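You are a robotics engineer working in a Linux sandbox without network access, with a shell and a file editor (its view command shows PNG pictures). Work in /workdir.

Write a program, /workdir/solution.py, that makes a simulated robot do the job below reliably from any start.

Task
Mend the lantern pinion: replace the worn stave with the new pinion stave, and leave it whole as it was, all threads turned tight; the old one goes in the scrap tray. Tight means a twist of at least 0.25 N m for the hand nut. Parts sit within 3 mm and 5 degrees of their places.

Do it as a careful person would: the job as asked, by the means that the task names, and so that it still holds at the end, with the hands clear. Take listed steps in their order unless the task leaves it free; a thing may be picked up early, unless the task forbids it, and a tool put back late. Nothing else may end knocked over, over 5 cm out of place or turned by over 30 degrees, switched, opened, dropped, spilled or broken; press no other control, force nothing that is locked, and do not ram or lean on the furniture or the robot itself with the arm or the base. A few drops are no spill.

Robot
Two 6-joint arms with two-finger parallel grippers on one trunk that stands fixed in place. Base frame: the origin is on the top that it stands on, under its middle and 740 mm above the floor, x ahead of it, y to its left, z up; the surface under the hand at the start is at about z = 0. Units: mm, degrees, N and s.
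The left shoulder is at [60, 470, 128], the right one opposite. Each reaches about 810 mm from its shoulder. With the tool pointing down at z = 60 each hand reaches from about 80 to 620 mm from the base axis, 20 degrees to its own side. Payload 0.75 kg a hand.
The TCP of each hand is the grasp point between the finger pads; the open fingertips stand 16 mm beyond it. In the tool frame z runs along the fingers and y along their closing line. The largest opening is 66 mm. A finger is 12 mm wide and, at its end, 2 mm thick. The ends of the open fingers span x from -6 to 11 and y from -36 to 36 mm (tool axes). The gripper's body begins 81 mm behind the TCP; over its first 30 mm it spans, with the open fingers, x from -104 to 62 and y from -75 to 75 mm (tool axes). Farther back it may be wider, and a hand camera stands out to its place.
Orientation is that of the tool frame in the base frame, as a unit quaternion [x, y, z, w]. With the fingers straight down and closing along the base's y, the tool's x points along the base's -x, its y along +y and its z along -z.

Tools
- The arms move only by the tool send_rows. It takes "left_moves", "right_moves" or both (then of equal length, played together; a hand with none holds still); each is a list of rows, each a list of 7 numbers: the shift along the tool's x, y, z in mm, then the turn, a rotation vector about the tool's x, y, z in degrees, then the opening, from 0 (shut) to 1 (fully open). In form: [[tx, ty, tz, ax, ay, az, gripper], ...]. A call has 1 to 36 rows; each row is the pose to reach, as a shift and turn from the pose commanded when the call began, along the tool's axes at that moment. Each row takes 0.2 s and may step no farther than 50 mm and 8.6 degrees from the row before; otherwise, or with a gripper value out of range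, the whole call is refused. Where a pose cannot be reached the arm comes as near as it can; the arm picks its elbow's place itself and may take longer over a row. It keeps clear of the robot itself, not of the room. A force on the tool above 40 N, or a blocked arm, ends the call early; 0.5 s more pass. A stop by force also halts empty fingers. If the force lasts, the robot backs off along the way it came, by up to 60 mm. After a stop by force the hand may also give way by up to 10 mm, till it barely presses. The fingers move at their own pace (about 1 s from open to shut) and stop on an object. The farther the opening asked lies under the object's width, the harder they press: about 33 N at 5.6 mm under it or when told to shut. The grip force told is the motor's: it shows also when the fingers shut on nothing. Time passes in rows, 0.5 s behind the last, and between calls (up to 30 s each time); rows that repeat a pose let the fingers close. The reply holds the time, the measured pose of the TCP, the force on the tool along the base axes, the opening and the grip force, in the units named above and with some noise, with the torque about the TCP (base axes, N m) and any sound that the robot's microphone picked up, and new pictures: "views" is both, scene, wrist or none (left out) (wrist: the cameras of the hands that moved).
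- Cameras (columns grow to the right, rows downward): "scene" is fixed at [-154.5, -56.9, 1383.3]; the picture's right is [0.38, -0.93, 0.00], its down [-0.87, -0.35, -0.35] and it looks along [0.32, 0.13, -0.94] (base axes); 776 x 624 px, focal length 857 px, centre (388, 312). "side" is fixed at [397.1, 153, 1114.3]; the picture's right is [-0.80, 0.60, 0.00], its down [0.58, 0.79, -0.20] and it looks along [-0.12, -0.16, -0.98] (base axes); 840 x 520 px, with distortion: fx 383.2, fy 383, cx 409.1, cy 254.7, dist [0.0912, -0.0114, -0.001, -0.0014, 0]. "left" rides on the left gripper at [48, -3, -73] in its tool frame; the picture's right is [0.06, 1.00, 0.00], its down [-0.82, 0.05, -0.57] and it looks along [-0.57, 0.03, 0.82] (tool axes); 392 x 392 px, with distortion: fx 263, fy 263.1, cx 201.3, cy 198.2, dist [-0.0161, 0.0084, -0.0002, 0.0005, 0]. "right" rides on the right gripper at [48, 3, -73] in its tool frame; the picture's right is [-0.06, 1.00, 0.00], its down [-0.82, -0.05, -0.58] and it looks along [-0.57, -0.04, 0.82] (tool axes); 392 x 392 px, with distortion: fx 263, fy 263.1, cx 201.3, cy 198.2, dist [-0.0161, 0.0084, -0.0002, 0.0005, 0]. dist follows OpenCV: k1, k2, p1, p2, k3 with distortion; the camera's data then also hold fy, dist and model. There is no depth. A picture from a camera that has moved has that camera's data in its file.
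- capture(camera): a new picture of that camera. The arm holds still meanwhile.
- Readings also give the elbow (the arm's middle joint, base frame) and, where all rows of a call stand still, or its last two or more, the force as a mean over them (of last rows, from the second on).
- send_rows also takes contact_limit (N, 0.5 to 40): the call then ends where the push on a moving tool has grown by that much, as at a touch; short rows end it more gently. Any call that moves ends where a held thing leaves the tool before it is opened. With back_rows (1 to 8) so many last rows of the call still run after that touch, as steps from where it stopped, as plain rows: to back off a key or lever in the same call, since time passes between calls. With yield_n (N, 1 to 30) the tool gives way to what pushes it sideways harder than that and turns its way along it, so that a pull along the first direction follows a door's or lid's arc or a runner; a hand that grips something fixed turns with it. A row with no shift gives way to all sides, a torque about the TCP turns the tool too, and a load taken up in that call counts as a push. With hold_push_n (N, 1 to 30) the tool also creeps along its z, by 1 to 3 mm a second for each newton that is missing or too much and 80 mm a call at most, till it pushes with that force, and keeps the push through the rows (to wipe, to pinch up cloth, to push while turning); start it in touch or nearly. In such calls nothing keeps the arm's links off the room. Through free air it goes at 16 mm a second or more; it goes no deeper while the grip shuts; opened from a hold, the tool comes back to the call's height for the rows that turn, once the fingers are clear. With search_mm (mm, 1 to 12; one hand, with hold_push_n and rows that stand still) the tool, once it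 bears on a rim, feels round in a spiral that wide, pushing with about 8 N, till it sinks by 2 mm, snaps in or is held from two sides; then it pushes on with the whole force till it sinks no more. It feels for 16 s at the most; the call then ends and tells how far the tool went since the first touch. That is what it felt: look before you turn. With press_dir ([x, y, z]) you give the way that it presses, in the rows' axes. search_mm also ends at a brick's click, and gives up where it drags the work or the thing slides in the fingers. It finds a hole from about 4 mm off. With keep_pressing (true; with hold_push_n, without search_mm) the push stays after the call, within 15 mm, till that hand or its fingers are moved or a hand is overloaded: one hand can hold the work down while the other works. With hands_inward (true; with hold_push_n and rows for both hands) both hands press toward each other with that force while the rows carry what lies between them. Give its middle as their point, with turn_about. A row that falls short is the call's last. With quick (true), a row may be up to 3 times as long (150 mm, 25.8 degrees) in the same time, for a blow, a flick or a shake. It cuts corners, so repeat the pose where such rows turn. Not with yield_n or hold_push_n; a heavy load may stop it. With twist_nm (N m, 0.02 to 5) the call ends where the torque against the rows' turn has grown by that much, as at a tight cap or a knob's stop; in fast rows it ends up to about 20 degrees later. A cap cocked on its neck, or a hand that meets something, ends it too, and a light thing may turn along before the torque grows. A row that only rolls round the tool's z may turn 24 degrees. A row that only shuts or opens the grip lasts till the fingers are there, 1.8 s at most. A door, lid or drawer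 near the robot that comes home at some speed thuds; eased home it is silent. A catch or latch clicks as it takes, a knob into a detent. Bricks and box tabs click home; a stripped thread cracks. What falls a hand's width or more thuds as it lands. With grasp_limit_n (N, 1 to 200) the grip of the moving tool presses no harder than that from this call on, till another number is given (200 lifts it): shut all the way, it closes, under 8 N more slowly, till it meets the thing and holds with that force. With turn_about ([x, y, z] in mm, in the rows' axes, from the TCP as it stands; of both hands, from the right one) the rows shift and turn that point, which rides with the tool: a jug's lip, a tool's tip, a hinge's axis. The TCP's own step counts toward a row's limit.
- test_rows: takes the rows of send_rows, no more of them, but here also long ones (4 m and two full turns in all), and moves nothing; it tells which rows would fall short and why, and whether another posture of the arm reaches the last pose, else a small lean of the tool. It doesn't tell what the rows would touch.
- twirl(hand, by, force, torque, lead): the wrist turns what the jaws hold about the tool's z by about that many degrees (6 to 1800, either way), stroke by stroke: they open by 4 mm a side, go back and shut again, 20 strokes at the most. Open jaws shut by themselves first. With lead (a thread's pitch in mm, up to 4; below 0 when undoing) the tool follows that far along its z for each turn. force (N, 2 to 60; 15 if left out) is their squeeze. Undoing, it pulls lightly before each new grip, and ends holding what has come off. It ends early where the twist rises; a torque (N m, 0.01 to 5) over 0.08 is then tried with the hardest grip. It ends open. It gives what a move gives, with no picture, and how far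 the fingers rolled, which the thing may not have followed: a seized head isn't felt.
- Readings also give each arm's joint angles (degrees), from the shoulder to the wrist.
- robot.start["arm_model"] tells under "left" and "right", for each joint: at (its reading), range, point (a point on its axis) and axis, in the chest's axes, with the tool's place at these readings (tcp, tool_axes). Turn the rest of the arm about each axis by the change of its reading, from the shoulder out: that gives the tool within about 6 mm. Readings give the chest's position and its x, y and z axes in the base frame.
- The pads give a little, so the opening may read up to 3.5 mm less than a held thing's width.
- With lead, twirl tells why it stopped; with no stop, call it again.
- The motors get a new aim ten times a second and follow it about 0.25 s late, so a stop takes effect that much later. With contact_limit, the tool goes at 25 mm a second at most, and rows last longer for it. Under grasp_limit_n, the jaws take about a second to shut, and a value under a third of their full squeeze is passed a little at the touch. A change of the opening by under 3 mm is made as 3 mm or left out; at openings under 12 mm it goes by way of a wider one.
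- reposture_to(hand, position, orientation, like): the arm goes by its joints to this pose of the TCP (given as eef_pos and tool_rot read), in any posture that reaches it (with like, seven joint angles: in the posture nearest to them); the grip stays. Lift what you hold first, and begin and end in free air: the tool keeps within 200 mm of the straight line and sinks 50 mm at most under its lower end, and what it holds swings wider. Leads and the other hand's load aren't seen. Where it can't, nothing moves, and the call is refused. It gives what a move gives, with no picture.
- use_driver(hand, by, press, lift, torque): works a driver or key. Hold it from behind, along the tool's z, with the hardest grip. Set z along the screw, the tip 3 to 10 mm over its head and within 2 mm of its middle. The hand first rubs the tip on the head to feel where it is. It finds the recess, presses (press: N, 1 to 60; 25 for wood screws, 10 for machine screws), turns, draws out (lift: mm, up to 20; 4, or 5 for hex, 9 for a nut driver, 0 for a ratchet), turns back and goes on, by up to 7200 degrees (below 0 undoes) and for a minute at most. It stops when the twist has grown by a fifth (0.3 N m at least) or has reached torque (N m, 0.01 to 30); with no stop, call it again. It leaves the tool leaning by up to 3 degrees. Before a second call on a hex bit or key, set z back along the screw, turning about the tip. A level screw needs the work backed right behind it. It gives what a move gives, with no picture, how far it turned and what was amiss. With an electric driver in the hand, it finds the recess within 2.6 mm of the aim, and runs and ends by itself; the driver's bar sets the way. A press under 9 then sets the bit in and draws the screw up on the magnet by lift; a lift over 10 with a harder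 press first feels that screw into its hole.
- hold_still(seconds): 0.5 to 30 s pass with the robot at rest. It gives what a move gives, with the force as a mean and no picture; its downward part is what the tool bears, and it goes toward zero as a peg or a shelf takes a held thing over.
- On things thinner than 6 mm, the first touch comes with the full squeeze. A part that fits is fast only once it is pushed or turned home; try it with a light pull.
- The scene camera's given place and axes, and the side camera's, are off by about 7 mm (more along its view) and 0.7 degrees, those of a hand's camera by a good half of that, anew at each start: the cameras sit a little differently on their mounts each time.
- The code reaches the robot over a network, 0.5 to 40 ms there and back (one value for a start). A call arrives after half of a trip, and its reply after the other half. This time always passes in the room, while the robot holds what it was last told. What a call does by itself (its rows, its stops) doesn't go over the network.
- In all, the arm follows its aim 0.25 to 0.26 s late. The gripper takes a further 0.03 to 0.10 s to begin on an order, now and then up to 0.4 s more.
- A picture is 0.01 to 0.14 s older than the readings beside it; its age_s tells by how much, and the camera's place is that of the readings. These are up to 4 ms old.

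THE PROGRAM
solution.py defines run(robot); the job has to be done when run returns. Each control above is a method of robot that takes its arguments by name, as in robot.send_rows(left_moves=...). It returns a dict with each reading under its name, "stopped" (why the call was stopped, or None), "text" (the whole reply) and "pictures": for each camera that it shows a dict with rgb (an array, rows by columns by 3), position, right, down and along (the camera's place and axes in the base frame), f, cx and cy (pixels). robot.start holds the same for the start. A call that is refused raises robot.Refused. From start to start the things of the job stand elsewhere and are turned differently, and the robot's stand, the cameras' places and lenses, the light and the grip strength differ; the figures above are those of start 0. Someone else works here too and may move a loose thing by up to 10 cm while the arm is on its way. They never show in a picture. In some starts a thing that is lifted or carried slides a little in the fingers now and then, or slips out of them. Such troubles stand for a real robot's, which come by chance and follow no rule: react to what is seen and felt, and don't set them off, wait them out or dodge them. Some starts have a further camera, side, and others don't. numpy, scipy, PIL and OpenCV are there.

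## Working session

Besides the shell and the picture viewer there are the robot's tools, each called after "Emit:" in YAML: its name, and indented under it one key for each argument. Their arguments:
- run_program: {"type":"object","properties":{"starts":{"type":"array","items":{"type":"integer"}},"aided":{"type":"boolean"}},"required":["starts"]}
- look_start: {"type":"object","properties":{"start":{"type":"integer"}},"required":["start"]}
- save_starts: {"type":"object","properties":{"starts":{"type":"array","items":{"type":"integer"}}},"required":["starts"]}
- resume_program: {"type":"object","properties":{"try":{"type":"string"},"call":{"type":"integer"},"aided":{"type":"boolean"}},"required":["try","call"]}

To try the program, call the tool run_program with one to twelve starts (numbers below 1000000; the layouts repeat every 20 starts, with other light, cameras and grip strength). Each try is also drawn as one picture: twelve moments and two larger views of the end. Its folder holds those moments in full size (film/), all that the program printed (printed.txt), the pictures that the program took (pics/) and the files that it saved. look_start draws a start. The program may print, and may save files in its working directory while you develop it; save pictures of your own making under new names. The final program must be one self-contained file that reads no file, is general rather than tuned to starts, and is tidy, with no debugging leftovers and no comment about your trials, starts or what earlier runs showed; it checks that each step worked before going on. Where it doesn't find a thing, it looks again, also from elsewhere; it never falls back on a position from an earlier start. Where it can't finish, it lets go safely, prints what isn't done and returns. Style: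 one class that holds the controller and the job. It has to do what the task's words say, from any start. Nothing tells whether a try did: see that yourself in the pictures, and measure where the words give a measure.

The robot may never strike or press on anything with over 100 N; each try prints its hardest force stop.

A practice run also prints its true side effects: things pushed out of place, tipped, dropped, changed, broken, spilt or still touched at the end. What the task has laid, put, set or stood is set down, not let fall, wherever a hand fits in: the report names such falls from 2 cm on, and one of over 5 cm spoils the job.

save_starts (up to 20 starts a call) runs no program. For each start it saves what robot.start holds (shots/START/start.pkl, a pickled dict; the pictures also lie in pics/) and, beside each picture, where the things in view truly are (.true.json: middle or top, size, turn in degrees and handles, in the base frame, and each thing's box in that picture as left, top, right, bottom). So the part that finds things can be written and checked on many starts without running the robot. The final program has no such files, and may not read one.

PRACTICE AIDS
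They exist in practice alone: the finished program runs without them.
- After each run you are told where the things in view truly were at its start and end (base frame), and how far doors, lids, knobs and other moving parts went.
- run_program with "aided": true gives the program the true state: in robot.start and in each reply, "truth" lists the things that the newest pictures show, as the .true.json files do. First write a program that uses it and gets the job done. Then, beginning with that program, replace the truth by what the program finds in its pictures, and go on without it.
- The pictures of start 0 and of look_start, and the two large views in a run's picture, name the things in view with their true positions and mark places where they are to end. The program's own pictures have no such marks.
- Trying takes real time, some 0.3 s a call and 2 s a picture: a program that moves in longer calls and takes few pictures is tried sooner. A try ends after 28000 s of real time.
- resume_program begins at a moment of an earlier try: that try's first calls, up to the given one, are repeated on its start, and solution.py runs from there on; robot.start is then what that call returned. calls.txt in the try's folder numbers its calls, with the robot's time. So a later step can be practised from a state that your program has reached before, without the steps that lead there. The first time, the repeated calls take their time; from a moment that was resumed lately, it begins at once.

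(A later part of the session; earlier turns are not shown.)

```bash
cd /workdir && ls && wc -l src/*.py && ls runs | tail -20 && cat solution.py
```

```text
__pycache__
bench.pkl
bench.py
big.py
build.py
bundle.pkl
bundle.py
bundle2.py
calib_model.py
caltest.py
carve.py
carve2.py
carve3.py
chk.py
dev.py
dev_solution.py
drops.py
ed.py
edit1.py
err.pkl
err1.py
err2.py
exp.py
fing1.py
fing2.py
fing3.py
harness.py
hist.py
kin.py
lagfit.py
lg.sh
montage.py
old
ov.py
pics
plot.py
probe4.py
raw.py
runs
shapefit.py
shots
shp.py
sid.py
sid2.py
sid3.py
sid4.py
sid5.py
solution.py
src
start0
stiff.py
t1.py
t10.py
t11.py
t12.py
t13.py
t14.py
t15.py
t16.py
t17.py
t18.py
t19.py
t2.py
t20.py
t21.py
t22.py
t23.py
t24.py
t25.py
t26.py
t3.py
t4.py
t5.py
t6.py
t7.py
t8.py
t9.py
view
    90 src/a_geo.py
   417 src/b_vis.py
   214 src/c_parts.py
   210 src/d_arm.py
   181 src/e_robot.py
   207 src/f_see.py
   162 src/g_plan.py
   211 src/h_handle.py
   340 src/i_job.py
  2032 total
033_start172
033_start173
033_start174
033_start175
033_start176
033_start177
033_start178
033_start179
034_start180
034_start181
034_start182
034_start183
034_start184
034_start185
034_start186
034_start187
034_start188
034_start189
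034_start190
034_start193
import sys; sys.path.insert(0,'/workdir')
from harness import *
W,N=('worn stave','off'),('new stave','on')
SH={180:{'taking off the thread cap':[('stand',(40,-60,8))],'scrapping the worn stave':[('scrap tray',(50,70,15))]},
    181:{'taking off the washer':[('stand',(-30,70,-10))],'putting in the new stave':[('new stave',(-40,60,0))]},
    182:{'putting on the washer':[('stand',(50,40,5))]},
    183:{'tightening the hand nut':[('stand',(20,-25,0))],'scrapping the worn stave':[('scrap tray',(-10,25,0))]}}
def run(robot):
    j=Dev(robot); j.most=10; n=start_number()
    if n in SH: j.shifts=SH[n]
    else: j.drops=draw_drops((W,N),n)
    j.go()
```

```bash
cd /workdir && cat src/i_job.py
```

```text
    # ------------------------------------------------------------ finding

    def locate(self):
        """Finds the pinion with the fixed cameras, else with those of the hands."""
        pictures = self.robot.start["pictures"]
        fixed = [name for name in pictures if name not in ("left", "right")]
        for yaw in (None, 0, 35, 70):
            if yaw is not None:
                for arm in self.arms:
                    inward = -np.sign(arm.points[0, 1]) * np.radians(yaw)
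                    self.move(arm, [posture(arm, perch(arm, inward))], 28.0)
                    if yaw == 70:
                        break
                pictures = {name: self.robot.capture(camera=name)["pictures"][name] for name in pictures}
            found = [find_pinion(picture(pictures[name]), spread([6, 6, 12], 0.6)) for name in fixed]
            if yaw is not None and not any(found):
                found = [find_pinion(picture(pictures[arm.hand]), spread(6, 4)) for arm in self.arms]
            if any(found):
                places, variances = zip(*filter(None, found))
                moves = [gap(places[0], T) for T in places]
                return places[0] @ step(np.average(moves, 0, 1 / np.array(variances)))
        raise Trouble("the pinion is nowhere to be seen")

    def begin(self):
        """Finds the pinion, and learns from it where the hands truly are. The rest is still to be looked for."""
        self.stand = self.board = self.locate()
        self.main = self.nearest(self.stand[:3, 3])
        for name, kind in zip(("thread cap", "hand nut", "washer", "top disc"), STACK):
            home = UP * (THREAD_TOP if kind == "nut" else KINDS[kind].seat)
            self.parts[name] = new_part(name, kind, self.main, self.stand @ pose(UP * KINDS[kind].seat), home)
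        for k, socket in enumerate(SOCKETS):
            self.parts[f"stave {k + 1}"] = new_part(f"stave {k + 1}", "stave", self.main, self.stand @ pose(socket), socket)
        self.learn_arms()
        for name, kind, end in (("new stave", "stave", -1), ("scrap tray", "tray", 1)):
            self.parts[name] = new_part(name, kind, self.main)
            self.parts[name].last = apply(self.stand, [0, 250 * end, 0])

    def nearest(self, point):
        return min(self.arms, key=lambda arm: np.linalg.norm(arm.points[0, :2] - point[:2]))

    def park(self, arm):
        self.travel(arm, perch(arm, 0.0))

    def view(self, arm, point, back, z, lean):
        """Looks toward a point from so far back, at the height z."""
        yaw = heading(arm, point)
        goal = tool_at([*(point[:2] - back * np.array([np.cos(yaw), np.sin(yaw)])), z], yaw, np.radians(lean))
        if clearance(self.hand_solids(self.other(arm)), apply(goal, hand_points(FULL_OPENING))) < 25:
            self.park(self.other(arm))
        self.travel(arm, goal, None if arm.held else FULL_OPENING)
        return self.look(arm)

    def learn_arms(self):
        for arm in (self.other(self.main), self.main):
            if not arm.finger_sights:
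                self.see_fingers(arm, self.robot.start["pictures"][arm.hand])
            for back, z, lean in ((170, 260, 12), (110, 270, 22), (200, 220, 22), (185, 150, 40)):
                self.view(arm, self.stand[:3, 3], back, z, lean)
            if len(arm.sights) < 3:
                raise Trouble(f"the {arm.hand} hand's camera doesn't find the pinion")

    def find(self, part):
        """Looks for a part all over the table, beginning where it was last, and then at what it may have hit."""
        points = self.ground(apply(self.board, lattice([-130, 0, 130], [-330, -110, 110, 330], 0))[:, :2])
        points = [*self.ground(part.last[None, :2]), *sorted(points, key=lambda point: np.linalg.norm(point - part.last))]
        if not any(self.seek(part, point, rank) for rank in (0, 1) for point in points):
            raise Trouble(f"the {part.name} is nowhere to be seen")
        if not part.mounted:
            self.survey(middle_of(part, part.T), girth(part.shape) + 20, part)

    def survey(self, point, reach, without=None):
        """Looks again at the loose parts within reach of a point."""
        for part in self.resting(without):
            if not part.mounted and clearance(placed(part.shape, part.T).solids, point[None], reach) < reach:
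                self.seek(part, middle_of(part, part.T), 0)

    def seek(self, part, point, rank):
        """Looks for a part round a point with the hand that is best placed for that (rank 0) or with the
        other; tells whether it is found."""
        arm = sorted(self.arms, key=lambda arm: (arm.held is not None, arm is not self.nearest(point)))[rank]
        try:
            if arm.held is self.parts["top disc"] or not self.find_near(arm, part, point):
                return False
            if arm is not self.nearest(part.T[:3, 3]):
                self.park(arm)
        except Trouble as trouble:
            print(f"No view from there, as {trouble}.")
        return part.T is not None

    def find_near(self, arm, part, point):
        """Looks for a part round a point, then closely and from another side; tells whether it is found."""
        far, checked = self.inspect(arm, point, 330), []
        for guess in self.spy([far], part, point, 250):
            middle = middle_of(part, guess.T)
            if all(np.linalg.norm(middle - other) > 20 for other in checked):
                checked.append(middle)
                near = self.inspect(arm, middle, 170 + 2 * girth(part.shape), far.eye[:3, 3])
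                finds = self.spy([near, far], part, middle, 25)
                if finds and finds[0].credit > 0.58:
                    part.T, part.mounted = finds[0].T, finds[0].mounted
                    self.note("found", part.name, part.mounted, part.T[:3, 2:].T.round(1).ravel())  # DEV
                    return True
        return False

    def holder(self, part):
        return next((arm for arm in self.arms if arm.held is part), None)

    def lost(self):
        return [part for part in self.parts.values() if part.T is None and not self.holder(part)]

    # ------------------------------------------------------------ the job

    def keep_room(self):
        """Few places on the board are wide enough for the top disc, so one is kept free for it."""
        disc = self.parts["top disc"]
        spot = self.free_spot(self.main, disc, inv(tool_at(UP * disc.grip, 0, np.radians(LEANS[0]))))
        self.kept = placed(disc.shape, spot).solids

    def fetch(self, part, arms, plan):
        """Picks a part up with the first of the arms for which plan(arm) finds a grip; tells whether one does."""
        poses = [part.T] + [part.T @ overturned(part)] * int(part.kind in ("stave", "washer") and tilt_of(part.T) > 45)
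        for arm in arms:
            for part.T in sorted(poses, key=lambda T: -T[:2, 2] @ (T[:2, 3] - arm.points[0, :2])):
                try:
                    grip = plan(arm)
                except Trouble:
                    continue
                self.take(arm, part, grip, self.rise(part))
                return True
        return False

    def fetch_anyhow(self, part):
        """Picks a part up with whatever grip and hand get at it."""
        askew = 0 if part.mounted else 15 if part.kind == "stave" else 90
        if not self.fetch(part, (self.main, self.other(self.main)),
                          lambda arm: self.plan_grip(arm, part, part.T, SLANTS, max(self.rise(part), HOVER), askew)):
            self.lose(part, f"no hand gets at the {part.name}")

    def rise(self, part):
        """How far a part has to be lifted to come free."""
        return part.mouth + 12 - part.T[2, 3] if part.mounted else 22

    def set_out(self, part):
        """Sees to it that a part rests on the board, out of the way and in its user's reach, and that it
        stands upright unless it is a stave."""
        for _ in range(6):
            if self.holder(part):
                self.lay_down(self.holder(part))
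            if part.T is None:
                self.find(part)
            if ((part.T[2, 2] > 0.9 or part.kind == "stave") and abs(extent(part, part.T)[0] - BOARD_TOP) < 6
                    and NEAREST < np.hypot(*(middle_of(part, part.T) - part.user.points[0])[:2]) < FARTHEST
                    and (part.kind == "disc" or clearance(self.kept, apply(part.T, skin(part.shape))) > 5)):
                return
            self.fetch_anyhow(part)
        raise Trouble(f"the {part.name} can't be set upright")

    def pick(self, part, arms, plan):
        """Picks a part up with a grip that plan(arm) finds; if there is none, first moves it to a free place."""
        for _ in range(3):
            if self.fetch(part, arms, plan):
                return self.holder(part)
            self.fetch_anyhow(part)
            self.set_out(part)
        raise Trouble(f"the {part.name} can't be gripped as it has to be")

    def remove(self, name):
        """Takes a part off the shaft and sets it down on the board."""
        part = self.parts[name]
        if part.kind == "nut" and part.mounted:
            self.unscrew(self.main, part)
        self.set_out(part)

    def view_staves(self):
        return [self.view(arm, self.stand[:3, 3], 130, 240, 20) for arm in self.arms]

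    def find_worn(self):
        """The worn stave is much darker than the others."""
        staves = [part for part in self.resting() if part.kind == "stave" and part.mounted]
        shades = []
        for pic in self.view_staves():
            row = []
            for stave in staves:
                front = unit((pic.eye[:3, 3] - stave.T[:3, 3]) * [1, 1, 0])
                points = stave.T[:3, 3] + np.vstack([8.5 * front + np.outer([58, 62, 66, 70], UP), 6 * front + np.outer([77, 80, 83], UP)])
                pixels = project(pic, apply(inv(pic.eye), points))
                seen = shows(pic, pixels) & ~hidden(self.obstacles(stave), pic.eye[:3, 3], points, 1.0)
                row.append(np.median(sample(pic, pixels[seen])[:, 0]) if seen.sum() > 1 else np.nan)
            shades.append(np.array(row) / np.nanmedian(row))
        shades = np.ma.masked_invalid(shades).mean(0).filled(1.0)
        self.note("shades", shades)  # DEV
        if shades.min() > 0.7 * np.sort(shades)[1]:
            raise Trouble("the worn stave can't be told from the others")
        worn = staves[shades.argmin()]
        self.parts["new stave"].home = worn.home
        self.parts["worn stave"] = self.parts.pop(worn.name)
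        worn.name, worn.shape, worn.tint, worn.landmark = "worn stave", WORN_STAVE, (ANY, -1), False

    def in_tray(self, part):
        at = apply(inv(self.parts["scrap tray"].T), middle_of(part, part.T))
        return bool((np.abs(at) < [52, 72, 30]).all())

    def scrap(self):
        """Draws the worn stave and lays it in the tray."""
        worn, tray = self.parts["worn stave"], self.parts["scrap tray"]
        arm = worn.user = self.nearest(tray.T[:3, 3])
        if self.other(arm).held:
            self.set_out(worn)
        if not arm.held:
            if self.in_tray(worn):
                return
            self.view(self.other(arm), self.stand[:3, 3], 230, 220, 25)
            self.pick(worn, [arm], lambda arm: self.plan_grip(arm, worn, worn.T, (45, 50, 40, 55, 35, 30), HOVER))
        self.see_held(arm)
        self.confirm([self.view(arm, tray.T[:3, 3], 20, 230, 0)], tray)
        options = []
        for yaw in yaw_of(tray.T) + np.radians(np.arange(0, 360, 15)):
            for lean in range(-50, 51, 5):
                tool = tool_at(NONE, yaw, np.radians(lean))
                points = apply(tool @ worn.in_hand, skin(worn.shape))
                middle = middle_of(worn, tool @ worn.in_hand)
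                tool = pose([*tray.T[:2, 3], BOARD_TOP] - np.r_[middle[:2], points[:, 2].min() - TRAY_FLOOR]) @ tool
                options.append(((middle[2] - points[:, 2].min()) / 3 + 3 * abs(np.cos(yaw - yaw_of(tray.T))), tool))
        goal = self.choose(arm, options, hand_points(worn.opening), (0, 25, 60))
        self.travel(arm, raised(goal, 55))
        self.look(arm)
        self.steer(arm, goal, within=3.0, until="below", push=8.0, stride=5.0)
        self.note("scrap", (self.tool(arm) @ worn.in_hand)[:3, 3].round(1), tilt_of(self.tool(arm) @ worn.in_hand))  # DEV
        self.let_go(arm, None)
        self.find(worn)
        if not self.in_tray(worn):
            raise Trouble("the worn stave isn't in the tray")

    def mount(self, name):
        """Picks a part up and puts it in the pinion."""
        part = self.parts[name]
        place, mouths = part.home, [part.mouth] + [TENON_TOP] * (part.kind == "disc")

        def plan(arm):
            leans, rise = LEANS, mouths[0] + 18 - place[2]
            if part.T[2, 2] > 0.9:
                lean = lean_of(self.plan_grip(arm, part, self.stand @ pose(place), LEANS, rise))
                leans = sorted(LEANS, key=lambda other: abs(other - lean))[:3]
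            grip = self.plan_grip(arm, part, part.T, leans, HOVER)
            self.plan_seat(arm, part, inv(grip), place, rise)
            return grip

        if not (part.mounted and part.T[2, 3] < place[2] + 1.6 and (part.kind != "cap" or self.snapped)):
            if part.kind == "stave":
                arm = self.holder(part) or self.pick(part, sorted(self.arms, key=lambda arm: arm is not self.nearest(part.T[:3, 3])), plan)
            else:
                if not part.mounted:
                    self.set_out(part)
                arm = self.pick(part, [self.main], plan)
            self.snapped = False
            self.insert(arm, place, mouths)
        if part.kind == "cap" and not self.snapped:
            raise Trouble("the thread cap hasn't snapped on")

    def close_cage(self):
        """Sees to it that all six staves stand in their sockets, and puts the top disc on them."""
        disc = self.parts["top disc"]
        if not disc.mounted and not self.holder(disc):
            staves = [part for part in self.parts.values() if part.kind == "stave" and part.name != "worn stave"]
            for stave in staves:
                self.mount(stave.name)
            pics = self.view_staves()
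            for stave in staves:
                found = fit(pics, stave.shape, stave.T, spread([0.6, 0.6, 1.0], [1, 1, 0]), self.obstacles(stave))
                self.note("stave", stave.name, found.good, found.seen)  # DEV
                if found.seen > 30 and found.share < 0.5:
                    self.lose(stave, f"the {stave.name} isn't in its socket")
        self.mount("top disc")

    def attempt(self, action, *arguments):
        """Does a step; where that goes wrong, frees the hands, looks for what is lost and tries again."""
        for count in range(1, TRIES + 1):
            try:
                if count > 1 and self.parts:
                    for arm in sorted(self.arms, key=lambda arm: arm.held is not None):
                        self.free_hand(arm, wholly=count > 2)
                while self.lost():
                    self.find(self.lost()[0])
                return action(*arguments)
            except Trouble as trouble:
                print(f"Trouble: {trouble}.")
                self.trouble(trouble)  # DEV
                if count == TRIES:
                    raise

    def free_hand(self, arm, wholly):
        """Opens an empty hand and lifts it off whatever it is near. To free it wholly, also sets down what
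        it holds and parks it."""
        if arm.held and wholly:
            self.lay_down(arm)
        if not arm.held:
            if arm.opening == 0:
                self.relax(arm)
                self.grip(arm, min(FULL_OPENING, arm.width + 20))
            pads = apply(self.tool(arm), PAD)
            if any(np.linalg.norm(part.last - pads) < 80 for part in self.lost()) or clearance(self.obstacles(), pads[None]) < 15:
                self.lift(arm, 35, stride=5.0)
            if wholly:
                self.park(arm)

    def steps(self):
        return [("finding the pinion", self.begin), ("making room", self.keep_room),
                *[(f"taking off the {name}", self.remove, name) for name in ("thread cap", "hand nut", "washer", "top disc")],
                ("finding the worn stave", self.find_worn), ("scrapping the worn stave", self.scrap),
                ("putting in the new stave", self.mount, "new stave"), ("putting on the top disc", self.close_cage),
                *[(f"putting on the {name}", self.mount, name) for name in ("washer", "hand nut")],
                ("tightening the hand nut", lambda: self.screw_down(self.main, self.parts["hand nut"])),
                ("putting on the thread cap", self.mount, "thread cap")]

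    def mend(self):
        steps = self.steps()
        try:
            while steps:
                self.attempt(*steps[0][1:])
                steps.pop(0)
                self.mark(len(steps))  # DEV
            print("The pinion is mended.")
        except Exception as trouble:
            self.failed()  # DEV
            print(f"Stopped, as {trouble}. Not done: {'; '.join(step[0] for step in steps)}.")
        for arm in self.arms * bool(self.parts):
            self.retire(arm)

    def retire(self, arm):
        """Sets down whatever a hand still holds and takes the hand clear of the work."""
        for _ in range(3):
            try:
                return self.free_hand(arm, wholly=True)
            except Exception as trouble:
                self.failed()  # DEV
                print(f"The {arm.hand} hand isn't clear yet, as {trouble}.")


def run(robot):
    PinionMender(robot).mend()
```

```bash
cd /workdir && cat src/g_plan.py src/h_handle.py
```

```text
    # ------------------------------------------------------------ planning

    def surroundings(self, arm, without=None):
        """All that a hand must keep clear of."""
        other = self.other(arm)
        held = placed(other.held.shape, self.tool(other) @ other.held.in_hand, False).solids if other.held else []
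        fixed = joined([placed(BENCH, self.board), *[placed(FOOT, pose(each.points[0] * [1, 1, 0])) for each in self.arms]])
        return TABLE + fixed.solids + self.obstacles(without) + self.hand_solids(other) + held

    def body(self, arm, width):
        """Points all over a hand and what it holds."""
        if arm.held:
            return np.vstack([hand_points(arm.width), apply(arm.held.in_hand, skin(arm.held.shape))])
        return hand_points(width)

    def route(self, arm, goal):
        """Postures that lead to a true pose of the tool: the shortest way that has room enough."""
        solids, body = self.surroundings(arm), self.body(arm, max(arm.width, arm.opening))
        ends = self.tool(arm), goal
        nodes = [arm.q, posture(arm, goal)]
        if nodes[1] is None:
            raise Trouble(f"the {arm.hand} hand can't reach {np.round(goal[:3, 3])}")
        for T in ends:
            shifts = [UP * 50, UP * 110, *(60 * spokes(8) + UP * 25), *(120 * spokes(6) + UP * 60), -70 * T[:3, 2]]
            stops = [*[pose(shift) @ T for shift in shifts], perch(arm, heading(arm, T[:3, 3]))]
            nodes += [posture(arm, stop) for stop in stops if ease(arm, stop) > 3]
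        nodes, rooms = np.array(nodes), [clearance(solids, apply(T, body)) for T in ends]
        places = np.array([model(arm, q)[0][:3, 3] for q in nodes])
        lengths = np.linalg.norm(places - places[:, None], axis=2) + 60 * np.abs(nodes - nodes[:, None]).max(2) + 25

        def lack(q):
            T = model(arm, q)[0]
            wanted = min(22, *(room - 2 + 0.3 * np.linalg.norm(T[:3, 3] - end[:3, 3]) for room, end in zip(rooms, ends)))
            return max(0.0, wanted - min(clearance(solids, apply(T, body), 25.0), forearm_room(arm, q, solids)))

        lacks = np.array([0, 0] + [lack(q) for q in nodes[2:]])
        lacks, tried = np.maximum(lacks, lacks[:, None]), set()
        while True:
            toward, way = dijkstra(lengths + 40 * lacks, indices=1, return_predecessors=True)[1], [0]
            while way[-1] != 1:
                way.append(toward[way[-1]])
            legs = set(zip(way, way[1:]))
            if legs <= tried:
                break
            for a, b in legs - tried:
                lacks[a, b] = lacks[b, a] = max(lack(q) for q in np.linspace(nodes[a], nodes[b], int(lengths[a, b] / 18) + 2)[1:])
                tried |= {(a, b), (b, a)}
        self.note("route", arm.hand, goal[:3, 3].round(), np.array(way), np.round([lacks[leg] for leg in legs], 1), np.round(rooms), len(tried) // 2)  # DEV
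        if max(lacks[leg] for leg in legs) > 14:
            raise Trouble(f"the {arm.hand} hand finds no free way")
        return nodes[way[1:]]

    def choose(self, arm, options, body, lifts, without=None, enough=8.0):
        """Of the options, each a cost and a true pose of the tool, the one that best joins low cost with
        room for the body and ease for the joints, also when it is lifted by each of the lifts."""
        solids, best, least = self.surroundings(arm, without), None, np.inf
        for cost, goal in sorted(options, key=lambda option: option[0]):
            if cost >= least:
                break
            room = min(clearance(solids, apply(goal, body) + UP * lift, enough) for lift in lifts)
            if room > 1.5 and cost + enough - room < least:
                margin = min(ease(arm, raised(goal, lift)) for lift in (lifts[0], lifts[-1]))
                total = cost + enough - room + max(0, 28 - margin) / 4
                if margin > 4 and total < least and forearm_room(arm, posture(arm, goal), solids) > 20:
                    best, least = goal, total
                    about = cost, room, margin  # DEV
        if best is None:
            raise Trouble(f"the {arm.hand} hand finds no room")
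        self.note("chosen", arm.hand, best[:3, 3].round(), "yaw", round(np.degrees(facing(best))), "lean", round(lean_of(best)), "cost room ease", np.round(about, 1))  # DEV
        return best

    def make_way(self, arm, point):
        """Parks the other hand if it is near a point at which this one has to work."""
        if clearance(self.hand_solids(self.other(arm)), point[None], 130.0) < 130:
            self.park(self.other(arm))

    def plan_grip(self, arm, part, T, leans, rise, askew=0):
        """The best grip on a part at T that lets it be lifted by rise, as the tool's pose in the part's frame.
        It is liked best if it is square and if the hand, with the part upright in it, has the first of the
        leans; it may be askew by so many degrees."""
        self.make_way(arm, middle_of(part, T))
        yaws, backs, lowest = yaw_of(T) + np.radians(part.squares), [0], -np.inf
        if T[2, 2] < 0.9:
            leans, lowest = (leans[0], *SLANTS), extent(part, T)[0] + 10
        if tilt_of(T) > 20:
            yaws, backs = axis_yaw(T) + np.array([0, np.pi]), np.arange(0, max(1, part.grip - 15), 12)
        options = []
        for yaw, lean, back, off in lattice(yaws, leans, backs, around(min(askew, 180 / len(yaws)), 15)):
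            point = np.maximum(apply(T, UP * (part.grip - back)), [-np.inf, -np.inf, lowest])
            cost = abs(lean_of(inv(T) @ tool_at(point, yaw, np.radians(lean))) - leans[0]) / 8 + back / 3 + abs(off) / 3
            yaw += np.radians(off)
            aside = abs(np.degrees(wrap(yaw - heading(arm, point))))
            options += [(cost + aside / 20, tool_at(point, yaw, np.radians(lean)))] * int(aside < 170)
        return inv(T) @ self.choose(arm, options, hand_points(part.opening), (0, 15, rise), part)

    def plan_seat(self, arm, part, in_hand, place, rise):
        """The best turn about the vertical, in the stand's frame, with which a part that is held like this
        comes down by rise to a place."""
        options = []
        for yaw in np.radians(np.arange(0, 360, 60 if part.kind == "disc" else 10)):
            tool = self.stand @ upright(*place, yaw) @ inv(in_hand)
            aside = abs(np.degrees(wrap(facing(tool) - heading(arm, self.stand[:3, 3]))))
            options += [(aside / 20, tool)] * int(aside < 110)
        return yaw_of(inv(self.stand) @ self.choose(arm, options, hand_points(part.opening), (0, 15, rise), part) @ in_hand)

    def free_spot(self, arm, part, in_hand, kept=()):
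        """A free place on the board, in its user's reach, for a part that the hand holds like this: the
        pose in which it is let go there. If the hand can't lean far enough to stand it up, it is laid on its
        side, with room for the grip that can. A stave is rather laid than stood."""
        leans = np.arange(min(SLANTS), max(SLANTS) + 1)
        turns = [tool_at(NONE, 0, lean) @ in_hand for lean in np.radians(leans)]
        tilts = np.degrees(np.arccos(np.clip([T[2, 2] for T in turns], -1, 1)))
        aim = min((90, 0) if part.kind == "stave" else (0, 90, 180), key=lambda aim: max(np.abs(tilts - aim).min(), 22))
        best = (np.abs(tilts - aim) + np.abs(leans) / 20).argmin()
        rest = grounded(part, turns[best][:3, :3] if tilts[best] > 6 else turn(UP * yaw_of(turns[best])))
        body, asides = hand_points(part.opening), (0, -45, 45, -90, 90)
        if aim:
            after = tool_at(apply(rest, UP * part.grip), axis_yaw(rest), np.radians(min(SLANTS)))
            body, asides = np.vstack([body, apply(in_hand @ inv(rest) @ after, body)]), (-60, 60, -90, 90, -120, 120)
        solids, wide = self.obstacles() + list(kept), np.hypot(*apply(rest, skin(part.shape))[:, :2].T).max()
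        options = []
        for place in lattice(54.3 + around(166 - 0.6 * wide, 10), around(460 - wide, 10), BOARD_TOP):
            spot, overhang = apply(self.board, place), max(0, abs(place[0] - 54.3) + wide - 160)
            near, far = np.sort([np.hypot(*(spot - each.points[0])[:2]) for each in (arm, part.user)])
            room = clearance(solids, spot[None] + UP * 10, wide + 35) - wide if NEAREST + 20 < near and far < FARTHEST - 20 else 0
            if room > 12:
                cost = (np.linalg.norm(spot - self.stand[:3, 3]) / 60 + max(0, far - 440, 300 - near) / 30 + (overhang - room) / 5
                        + 8 * sum(np.linalg.norm(spot - other) < wide for other in self.shunned))
                options += [(cost + abs(aside) / 15, upright(*spot, heading(arm, spot) + np.radians(aside)) @ rest @ inv(in_hand))
                            for aside in asides]
        return self.choose(arm, options, body, (9, 25, HOVER + 10), enough=12.0) @ in_hand

    def inspect(self, arm, point, distance, before=None):
        """Looks down at a point from so far away or a little farther, from where the least is in the way,
        and from another side than an eye that looked before."""
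        self.make_way(arm, point)
        solids, seat = self.obstacles(), camera_seat(arm)
        options = []
        for aside, lean, more in lattice(around(80, 20), [-15, 0, 15, 30], [0, 50, 100]):
            goal = tool_at(NONE, heading(arm, point) + np.radians(aside), np.radians(lean))
            goal[:3, 3] += point - apply(goal @ seat, (distance + more) * unit([0, -0.2, 1]))
            eye = apply(goal, seat[:3, 3])
            blocked = hidden(solids, eye, point + 15 * spokes(6) + UP * 3, -1.0).mean()
            alike = 0 if before is None else max(0, 0.45 - np.linalg.norm(unit(eye - point) - unit(before - point)))
            options.append((abs(aside) / 20 + abs(lean) / 15 + more / 25 + 8 * blocked + 15 * alike, goal))
        goal = self.choose(arm, options, self.body(arm, FULL_OPENING), (0,), enough=25.0)
        self.travel(arm, goal, None if arm.held else FULL_OPENING)
        return self.look(arm)

    def watch(self, arm, point):
        """Posts a hand where its camera sees the point from the side."""
        solids = self.obstacles()
        ring = point + 7 * spokes(6)
        options = []
        for aside in (0, -15, 15, -30, 30, -45, 45):
            yaw = heading(arm, point) + np.radians(aside)
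            for distance in (185, 210):
                goal = tool_at([*(point[:2] - distance * np.array([np.cos(yaw), np.sin(yaw)])), 150], yaw, np.radians(40))
                blocked = hidden(solids, (goal @ camera_seat(arm))[:3, 3], ring, -1.0).mean()
                options.append((abs(aside) / 20 + distance / 25 + 6 * blocked, goal))
        self.travel(arm, self.choose(arm, options, hand_points(FULL_OPENING), (0,), enough=25.0), FULL_OPENING)
        return self.look(arm)
    # ------------------------------------------------------------ handling

    def reach_for(self, arm, part, grip, hover=HOVER):
        """Brings the open fingers round a part; grip is the tool's pose in the part's frame."""
        self.travel(arm, raised(part.T @ grip, hover), part.opening)
        over = extent(part, part.T)[1] - apply(part.T @ grip, PAD)[2] + 13
        for rise, within, height in ((min(over, hover), 1.5, 3.5), (0, 0.8, 1.5)):
            self.confirm([self.look(arm)], part)
            there = self.steer(arm, raised(part.T @ grip, rise), within, height, stride=4.0)
            if not there and np.linalg.norm(self.miss(arm, raised(part.T @ grip, rise))[0]) > 3:
                self.lose(part, f"the fingers don't get round the {part.name}")

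    def shut_on(self, arm, part):
        self.grip(arm, 0)
        self.touched |= part.mounted
        least = 0.7 * part.width if tilt_of(part.T) < 20 else 0.5 * min(part.width, part.height)
        if not least < arm.width < part.width + 8:
            self.grip(arm, part.opening)
            self.lose(part, f"the fingers missed the {part.name}")
        part.in_hand = inv(self.tool(arm)) @ part.T
        part.in_hand[1, 3] -= apply(part.in_hand, UP * apply(inv(part.in_hand), PAD)[2])[1]
        part.T, part.mounted, arm.held = None, False, part

    def let_go(self, arm, T):
        """Opens the fingers on a part that then rests at T (None if that isn't known), and lifts them clear."""
        self.relax(arm)
        part, arm.held = arm.held, None
        part.T, part.last = T, middle_of(part, self.tool(arm) @ part.in_hand)
        self.grip(arm, part.opening)
        self.lift(arm, HOVER if T is None else extent(part, T)[1] - apply(self.tool(arm), PAD)[2] + 20, stride=5.0)

    def take(self, arm, part, grip, rise):
        """Grips a part and draws it straight up by rise."""
        self.reach_for(arm, part, grip)
        T, mounted = part.T, part.mounted
        goal = raised(self.tool(arm), rise)
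        self.shut_on(arm, part)
        if mounted and part.kind == "cap":
            self.pull_off(arm)
        if not self.steer(arm, goal, until="above", guided=True, push=36.0):
            part.mounted = mounted
            self.let_go(arm, T)
            raise Trouble(f"the {part.name} doesn't come up")
        self.touched |= mounted

    def lay_down(self, arm):
        """Sets what the hand holds down on the board; if it can't be held upright there, it tips into place."""
        part = arm.held
        self.see_held(arm)
        spot = self.free_spot(arm, part, part.in_hand, self.kept if part.kind != "disc" else ())
        goal = spot @ inv(part.in_hand)
        self.travel(arm, raised(goal, 32))
        self.see_held(arm)
        if spot[2, 2] > 0.999:
            goal = upright(*spot[:3, 3], facing(goal) - facing(inv(part.in_hand))) @ inv(part.in_hand)
        self.steer(arm, goal, within=3.0, until="below", push=8.0, stride=4.0)
        T = self.tool(arm) @ part.in_hand
        if extent(part, T)[0] > BOARD_TOP + 6:
            self.relax(arm)
            self.lift(arm, HOVER, stride=5.0)
            self.shunned.append(spot[:3, 3])
            self.survey(spot[:3, 3], 160)
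            raise Trouble(f"something is in the way of the {part.name}")
        if spot[2, 2] > 0.999 and part.kind != "stave":
            self.let_go(arm, upright(*T[:2, 3], BOARD_TOP, yaw_of(T)))
            self.confirm([self.look(arm)], part)
        else:
            self.let_go(arm, None)

    def insert(self, arm, place, mouths, push=12.0):
        """Puts what the hand holds down on its place in the stand's frame. It has to find its way in at each
        of the heights in mouths."""
        part, depth = arm.held, place[2]

        def seated(z):
            return self.stand @ upright(*place[:2], z, yaw)

        def goal(z):
            return seated(z) @ inv(part.in_hand)

        self.see_held(arm)
        yaw = self.plan_seat(arm, part, part.in_hand, place, mouths[0] + 18 - depth)
        self.watch(self.other(arm), seated(mouths[0] + 10)[:3, 3])
        self.travel(arm, goal(mouths[0] + 22))
        self.see_held(arm, both=True)
        for mouth in mouths:
            guided = mouth != mouths[0]
            for _ in range(5):
                self.steer(arm, goal(mouth + 7), 1.0, 2.5, guided=guided)
                self.see_held(arm, both=True)
                self.steer(arm, goal(mouth + 3), 0.5, 1.8, guided=guided)
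                self.touched = True
                if self.steer(arm, goal(mouth - 6), stride=2.0, until="below", push=push, guided=guided):
                    break
                self.note("blocked", self.miss(arm, goal(mouth))[0].round(1))  # DEV
                self.see_held(arm, both=True)
            else:
                self.lift(arm, mouths[0] - mouth + 15)
                raise Trouble(f"the {part.name} doesn't go in")
        self.steer(arm, goal(depth - 0.5), until="below", push=push, guided=True)
        if part.kind == "cap":
            self.press_home(arm)
        self.note("inserted", self.miss(arm, goal(depth))[0].round(1), arm.force)  # DEV
        part.mounted = True
        self.let_go(arm, seated(depth))
        self.touched = True
        self.check_seat(arm, part, depth)

    def pull_off(self, arm):
        """Pulls at a push fit, harder and harder, till it comes."""
        height = self.tool(arm)[2, 3]
        for force in (11, 16, 21, 25, 29, 33):
            self.strain(arm, force)
            if "pop" in self.reply["text"] or self.tool(arm)[2, 3] > height + 5:
                return

    def press_home(self, arm):
        """Pushes on a push fit, harder and harder, till it snaps home."""
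        for force in (12, 17, 22, 27, 32, 37, 42):
            if not self.snapped:
                self.strain(arm, -force)

    def check_seat(self, arm, part, depth):
        """Measures how high a part sits in the pinion; it has to be down at the depth."""
        part.T[2, 3], landmark, part.landmark = depth, part.landmark, False
        seen = self.see_part(self.look_both(arm), part, np.arange(-1.5, part.mouth - depth + 3, 1.5))
        part.landmark = landmark
        if not seen or part.T[2, 3] > depth + 1.6:
            raise Trouble(f"the {part.name} doesn't sit in its place")
        part.T[2, 3] = depth

    # ------------------------------------------------------------ the hand nut

    def over_nut(self, arm, nut, yaw, rise=0.0):
        """The tool upright round the nut, with the nut's axis as its own."""
        return tool_at(nut.T[:3, 3] + UP * (nut.grip + rise), yaw) @ pose(PAD * [1, 0, 0])

    def come_to_nut(self, arm, nut):
        yaw = heading(arm, nut.T[:3, 3])
        self.reach_for(arm, nut, inv(nut.T) @ self.over_nut(arm, nut, yaw), hover=26.0)

    def wind_back(self, arm, nut, sense):
        """Rolls the open hand back for a stroke (sense 1 tightens), looks at the nut and shuts on its flats."""
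        self.grip(arm, nut.opening)
        middle = heading(arm, nut.T[:3, 3])
        yaw = middle + sense * np.radians(132)
        yaw += wrap(yaw_of(nut.T) - yaw, np.radians(60))
        self.roll(arm, np.degrees(wrap(facing(self.tool(arm)) - middle) - (yaw - middle)))
        self.confirm(self.look_both(arm), nut, around(3, 1))
        yaw += wrap(yaw_of(nut.T) - yaw, np.radians(60))
        self.steer(arm, self.over_nut(arm, nut, yaw), height=2.0)
        self.grip(arm, 0)
        self.touched = True
        if not nut.width - 3 < arm.width < nut.width + 7:
            raise Trouble("the fingers missed the hand nut")
        return np.degrees(sense * wrap(facing(self.tool(arm)) - middle)) + 160

    def stroke(self, arm, nut, degrees, pace, **options):
        """Turns the gripped nut; tells why it was stopped, if it was."""
        before = arm.q[5]
        stopped = self.roll(arm, degrees, pace, **options)
        turned = np.sign(degrees) * abs(arm.q[5] - before)
        height = np.clip(nut.T[2, 3] - PITCH * turned / (2 * np.pi), nut.seat, THREAD_TOP)
        nut.T = upright(*nut.T[:2, 3], height, yaw_of(nut.T) - turned)
        self.note("stroke", round(np.degrees(turned), 1), "z", round(height, 2), "w", arm.width, "M", arm.moment, arm.force)  # DEV
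        return stopped

    def twist(self, arm):
        """The torque with which the hand turns about its own axis, in N m."""
        return -arm.moment @ chain(arm, arm.q)[0][:3, 2]

    def screw_down(self, arm, nut):
        self.come_to_nut(arm, nut)
        for _ in range(16):
            room = self.wind_back(arm, nut, 1)
            if nut.T[2, 3] > THREAD_TOP - 1.5:
                self.nudge(arm, -4 * UP)
            free = np.clip((nut.T[2, 3] - nut.seat - 1.5) / PITCH * 360, 0, room)
            if free > 20:
                self.stroke(arm, nut, free, 22.0)
                room -= free
            while room > 55:
                turn = min(room - 40, 100)
                room -= turn
                if self.stroke(arm, nut, turn, 3.0, twist_nm=0.12) or self.twist(arm) > 0.3:
                    for _ in range(20):
                        self.stroke(arm, nut, 1.5, 1.5)
                        room -= 1.5
                        if self.twist(arm) > TIGHT:
                            self.relax(arm)
                            self.grip(arm, nut.opening)
                            self.lift(arm, 18, stride=4.0)
                            self.check_seat(arm, nut, nut.seat)
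                            return
        self.grip(arm, nut.opening)
        self.lift(arm, 18, stride=4.0)
        raise Trouble("the hand nut doesn't come tight")

    def unscrew(self, arm, nut):
        self.come_to_nut(arm, nut)
        for _ in range(14):
            room = self.wind_back(arm, nut, -1)
            last = nut.T[2, 3] > THREAD_TOP - 0.6
            self.stroke(arm, nut, -12, 2.0)
            self.stroke(arm, nut, 12 - room, 22.0)
            if last:
                break
        self.grip(arm, nut.opening)
        self.lift(arm, 18, stride=4.0)
        if not last:
            raise Trouble("the hand nut doesn't come up its thread")
```

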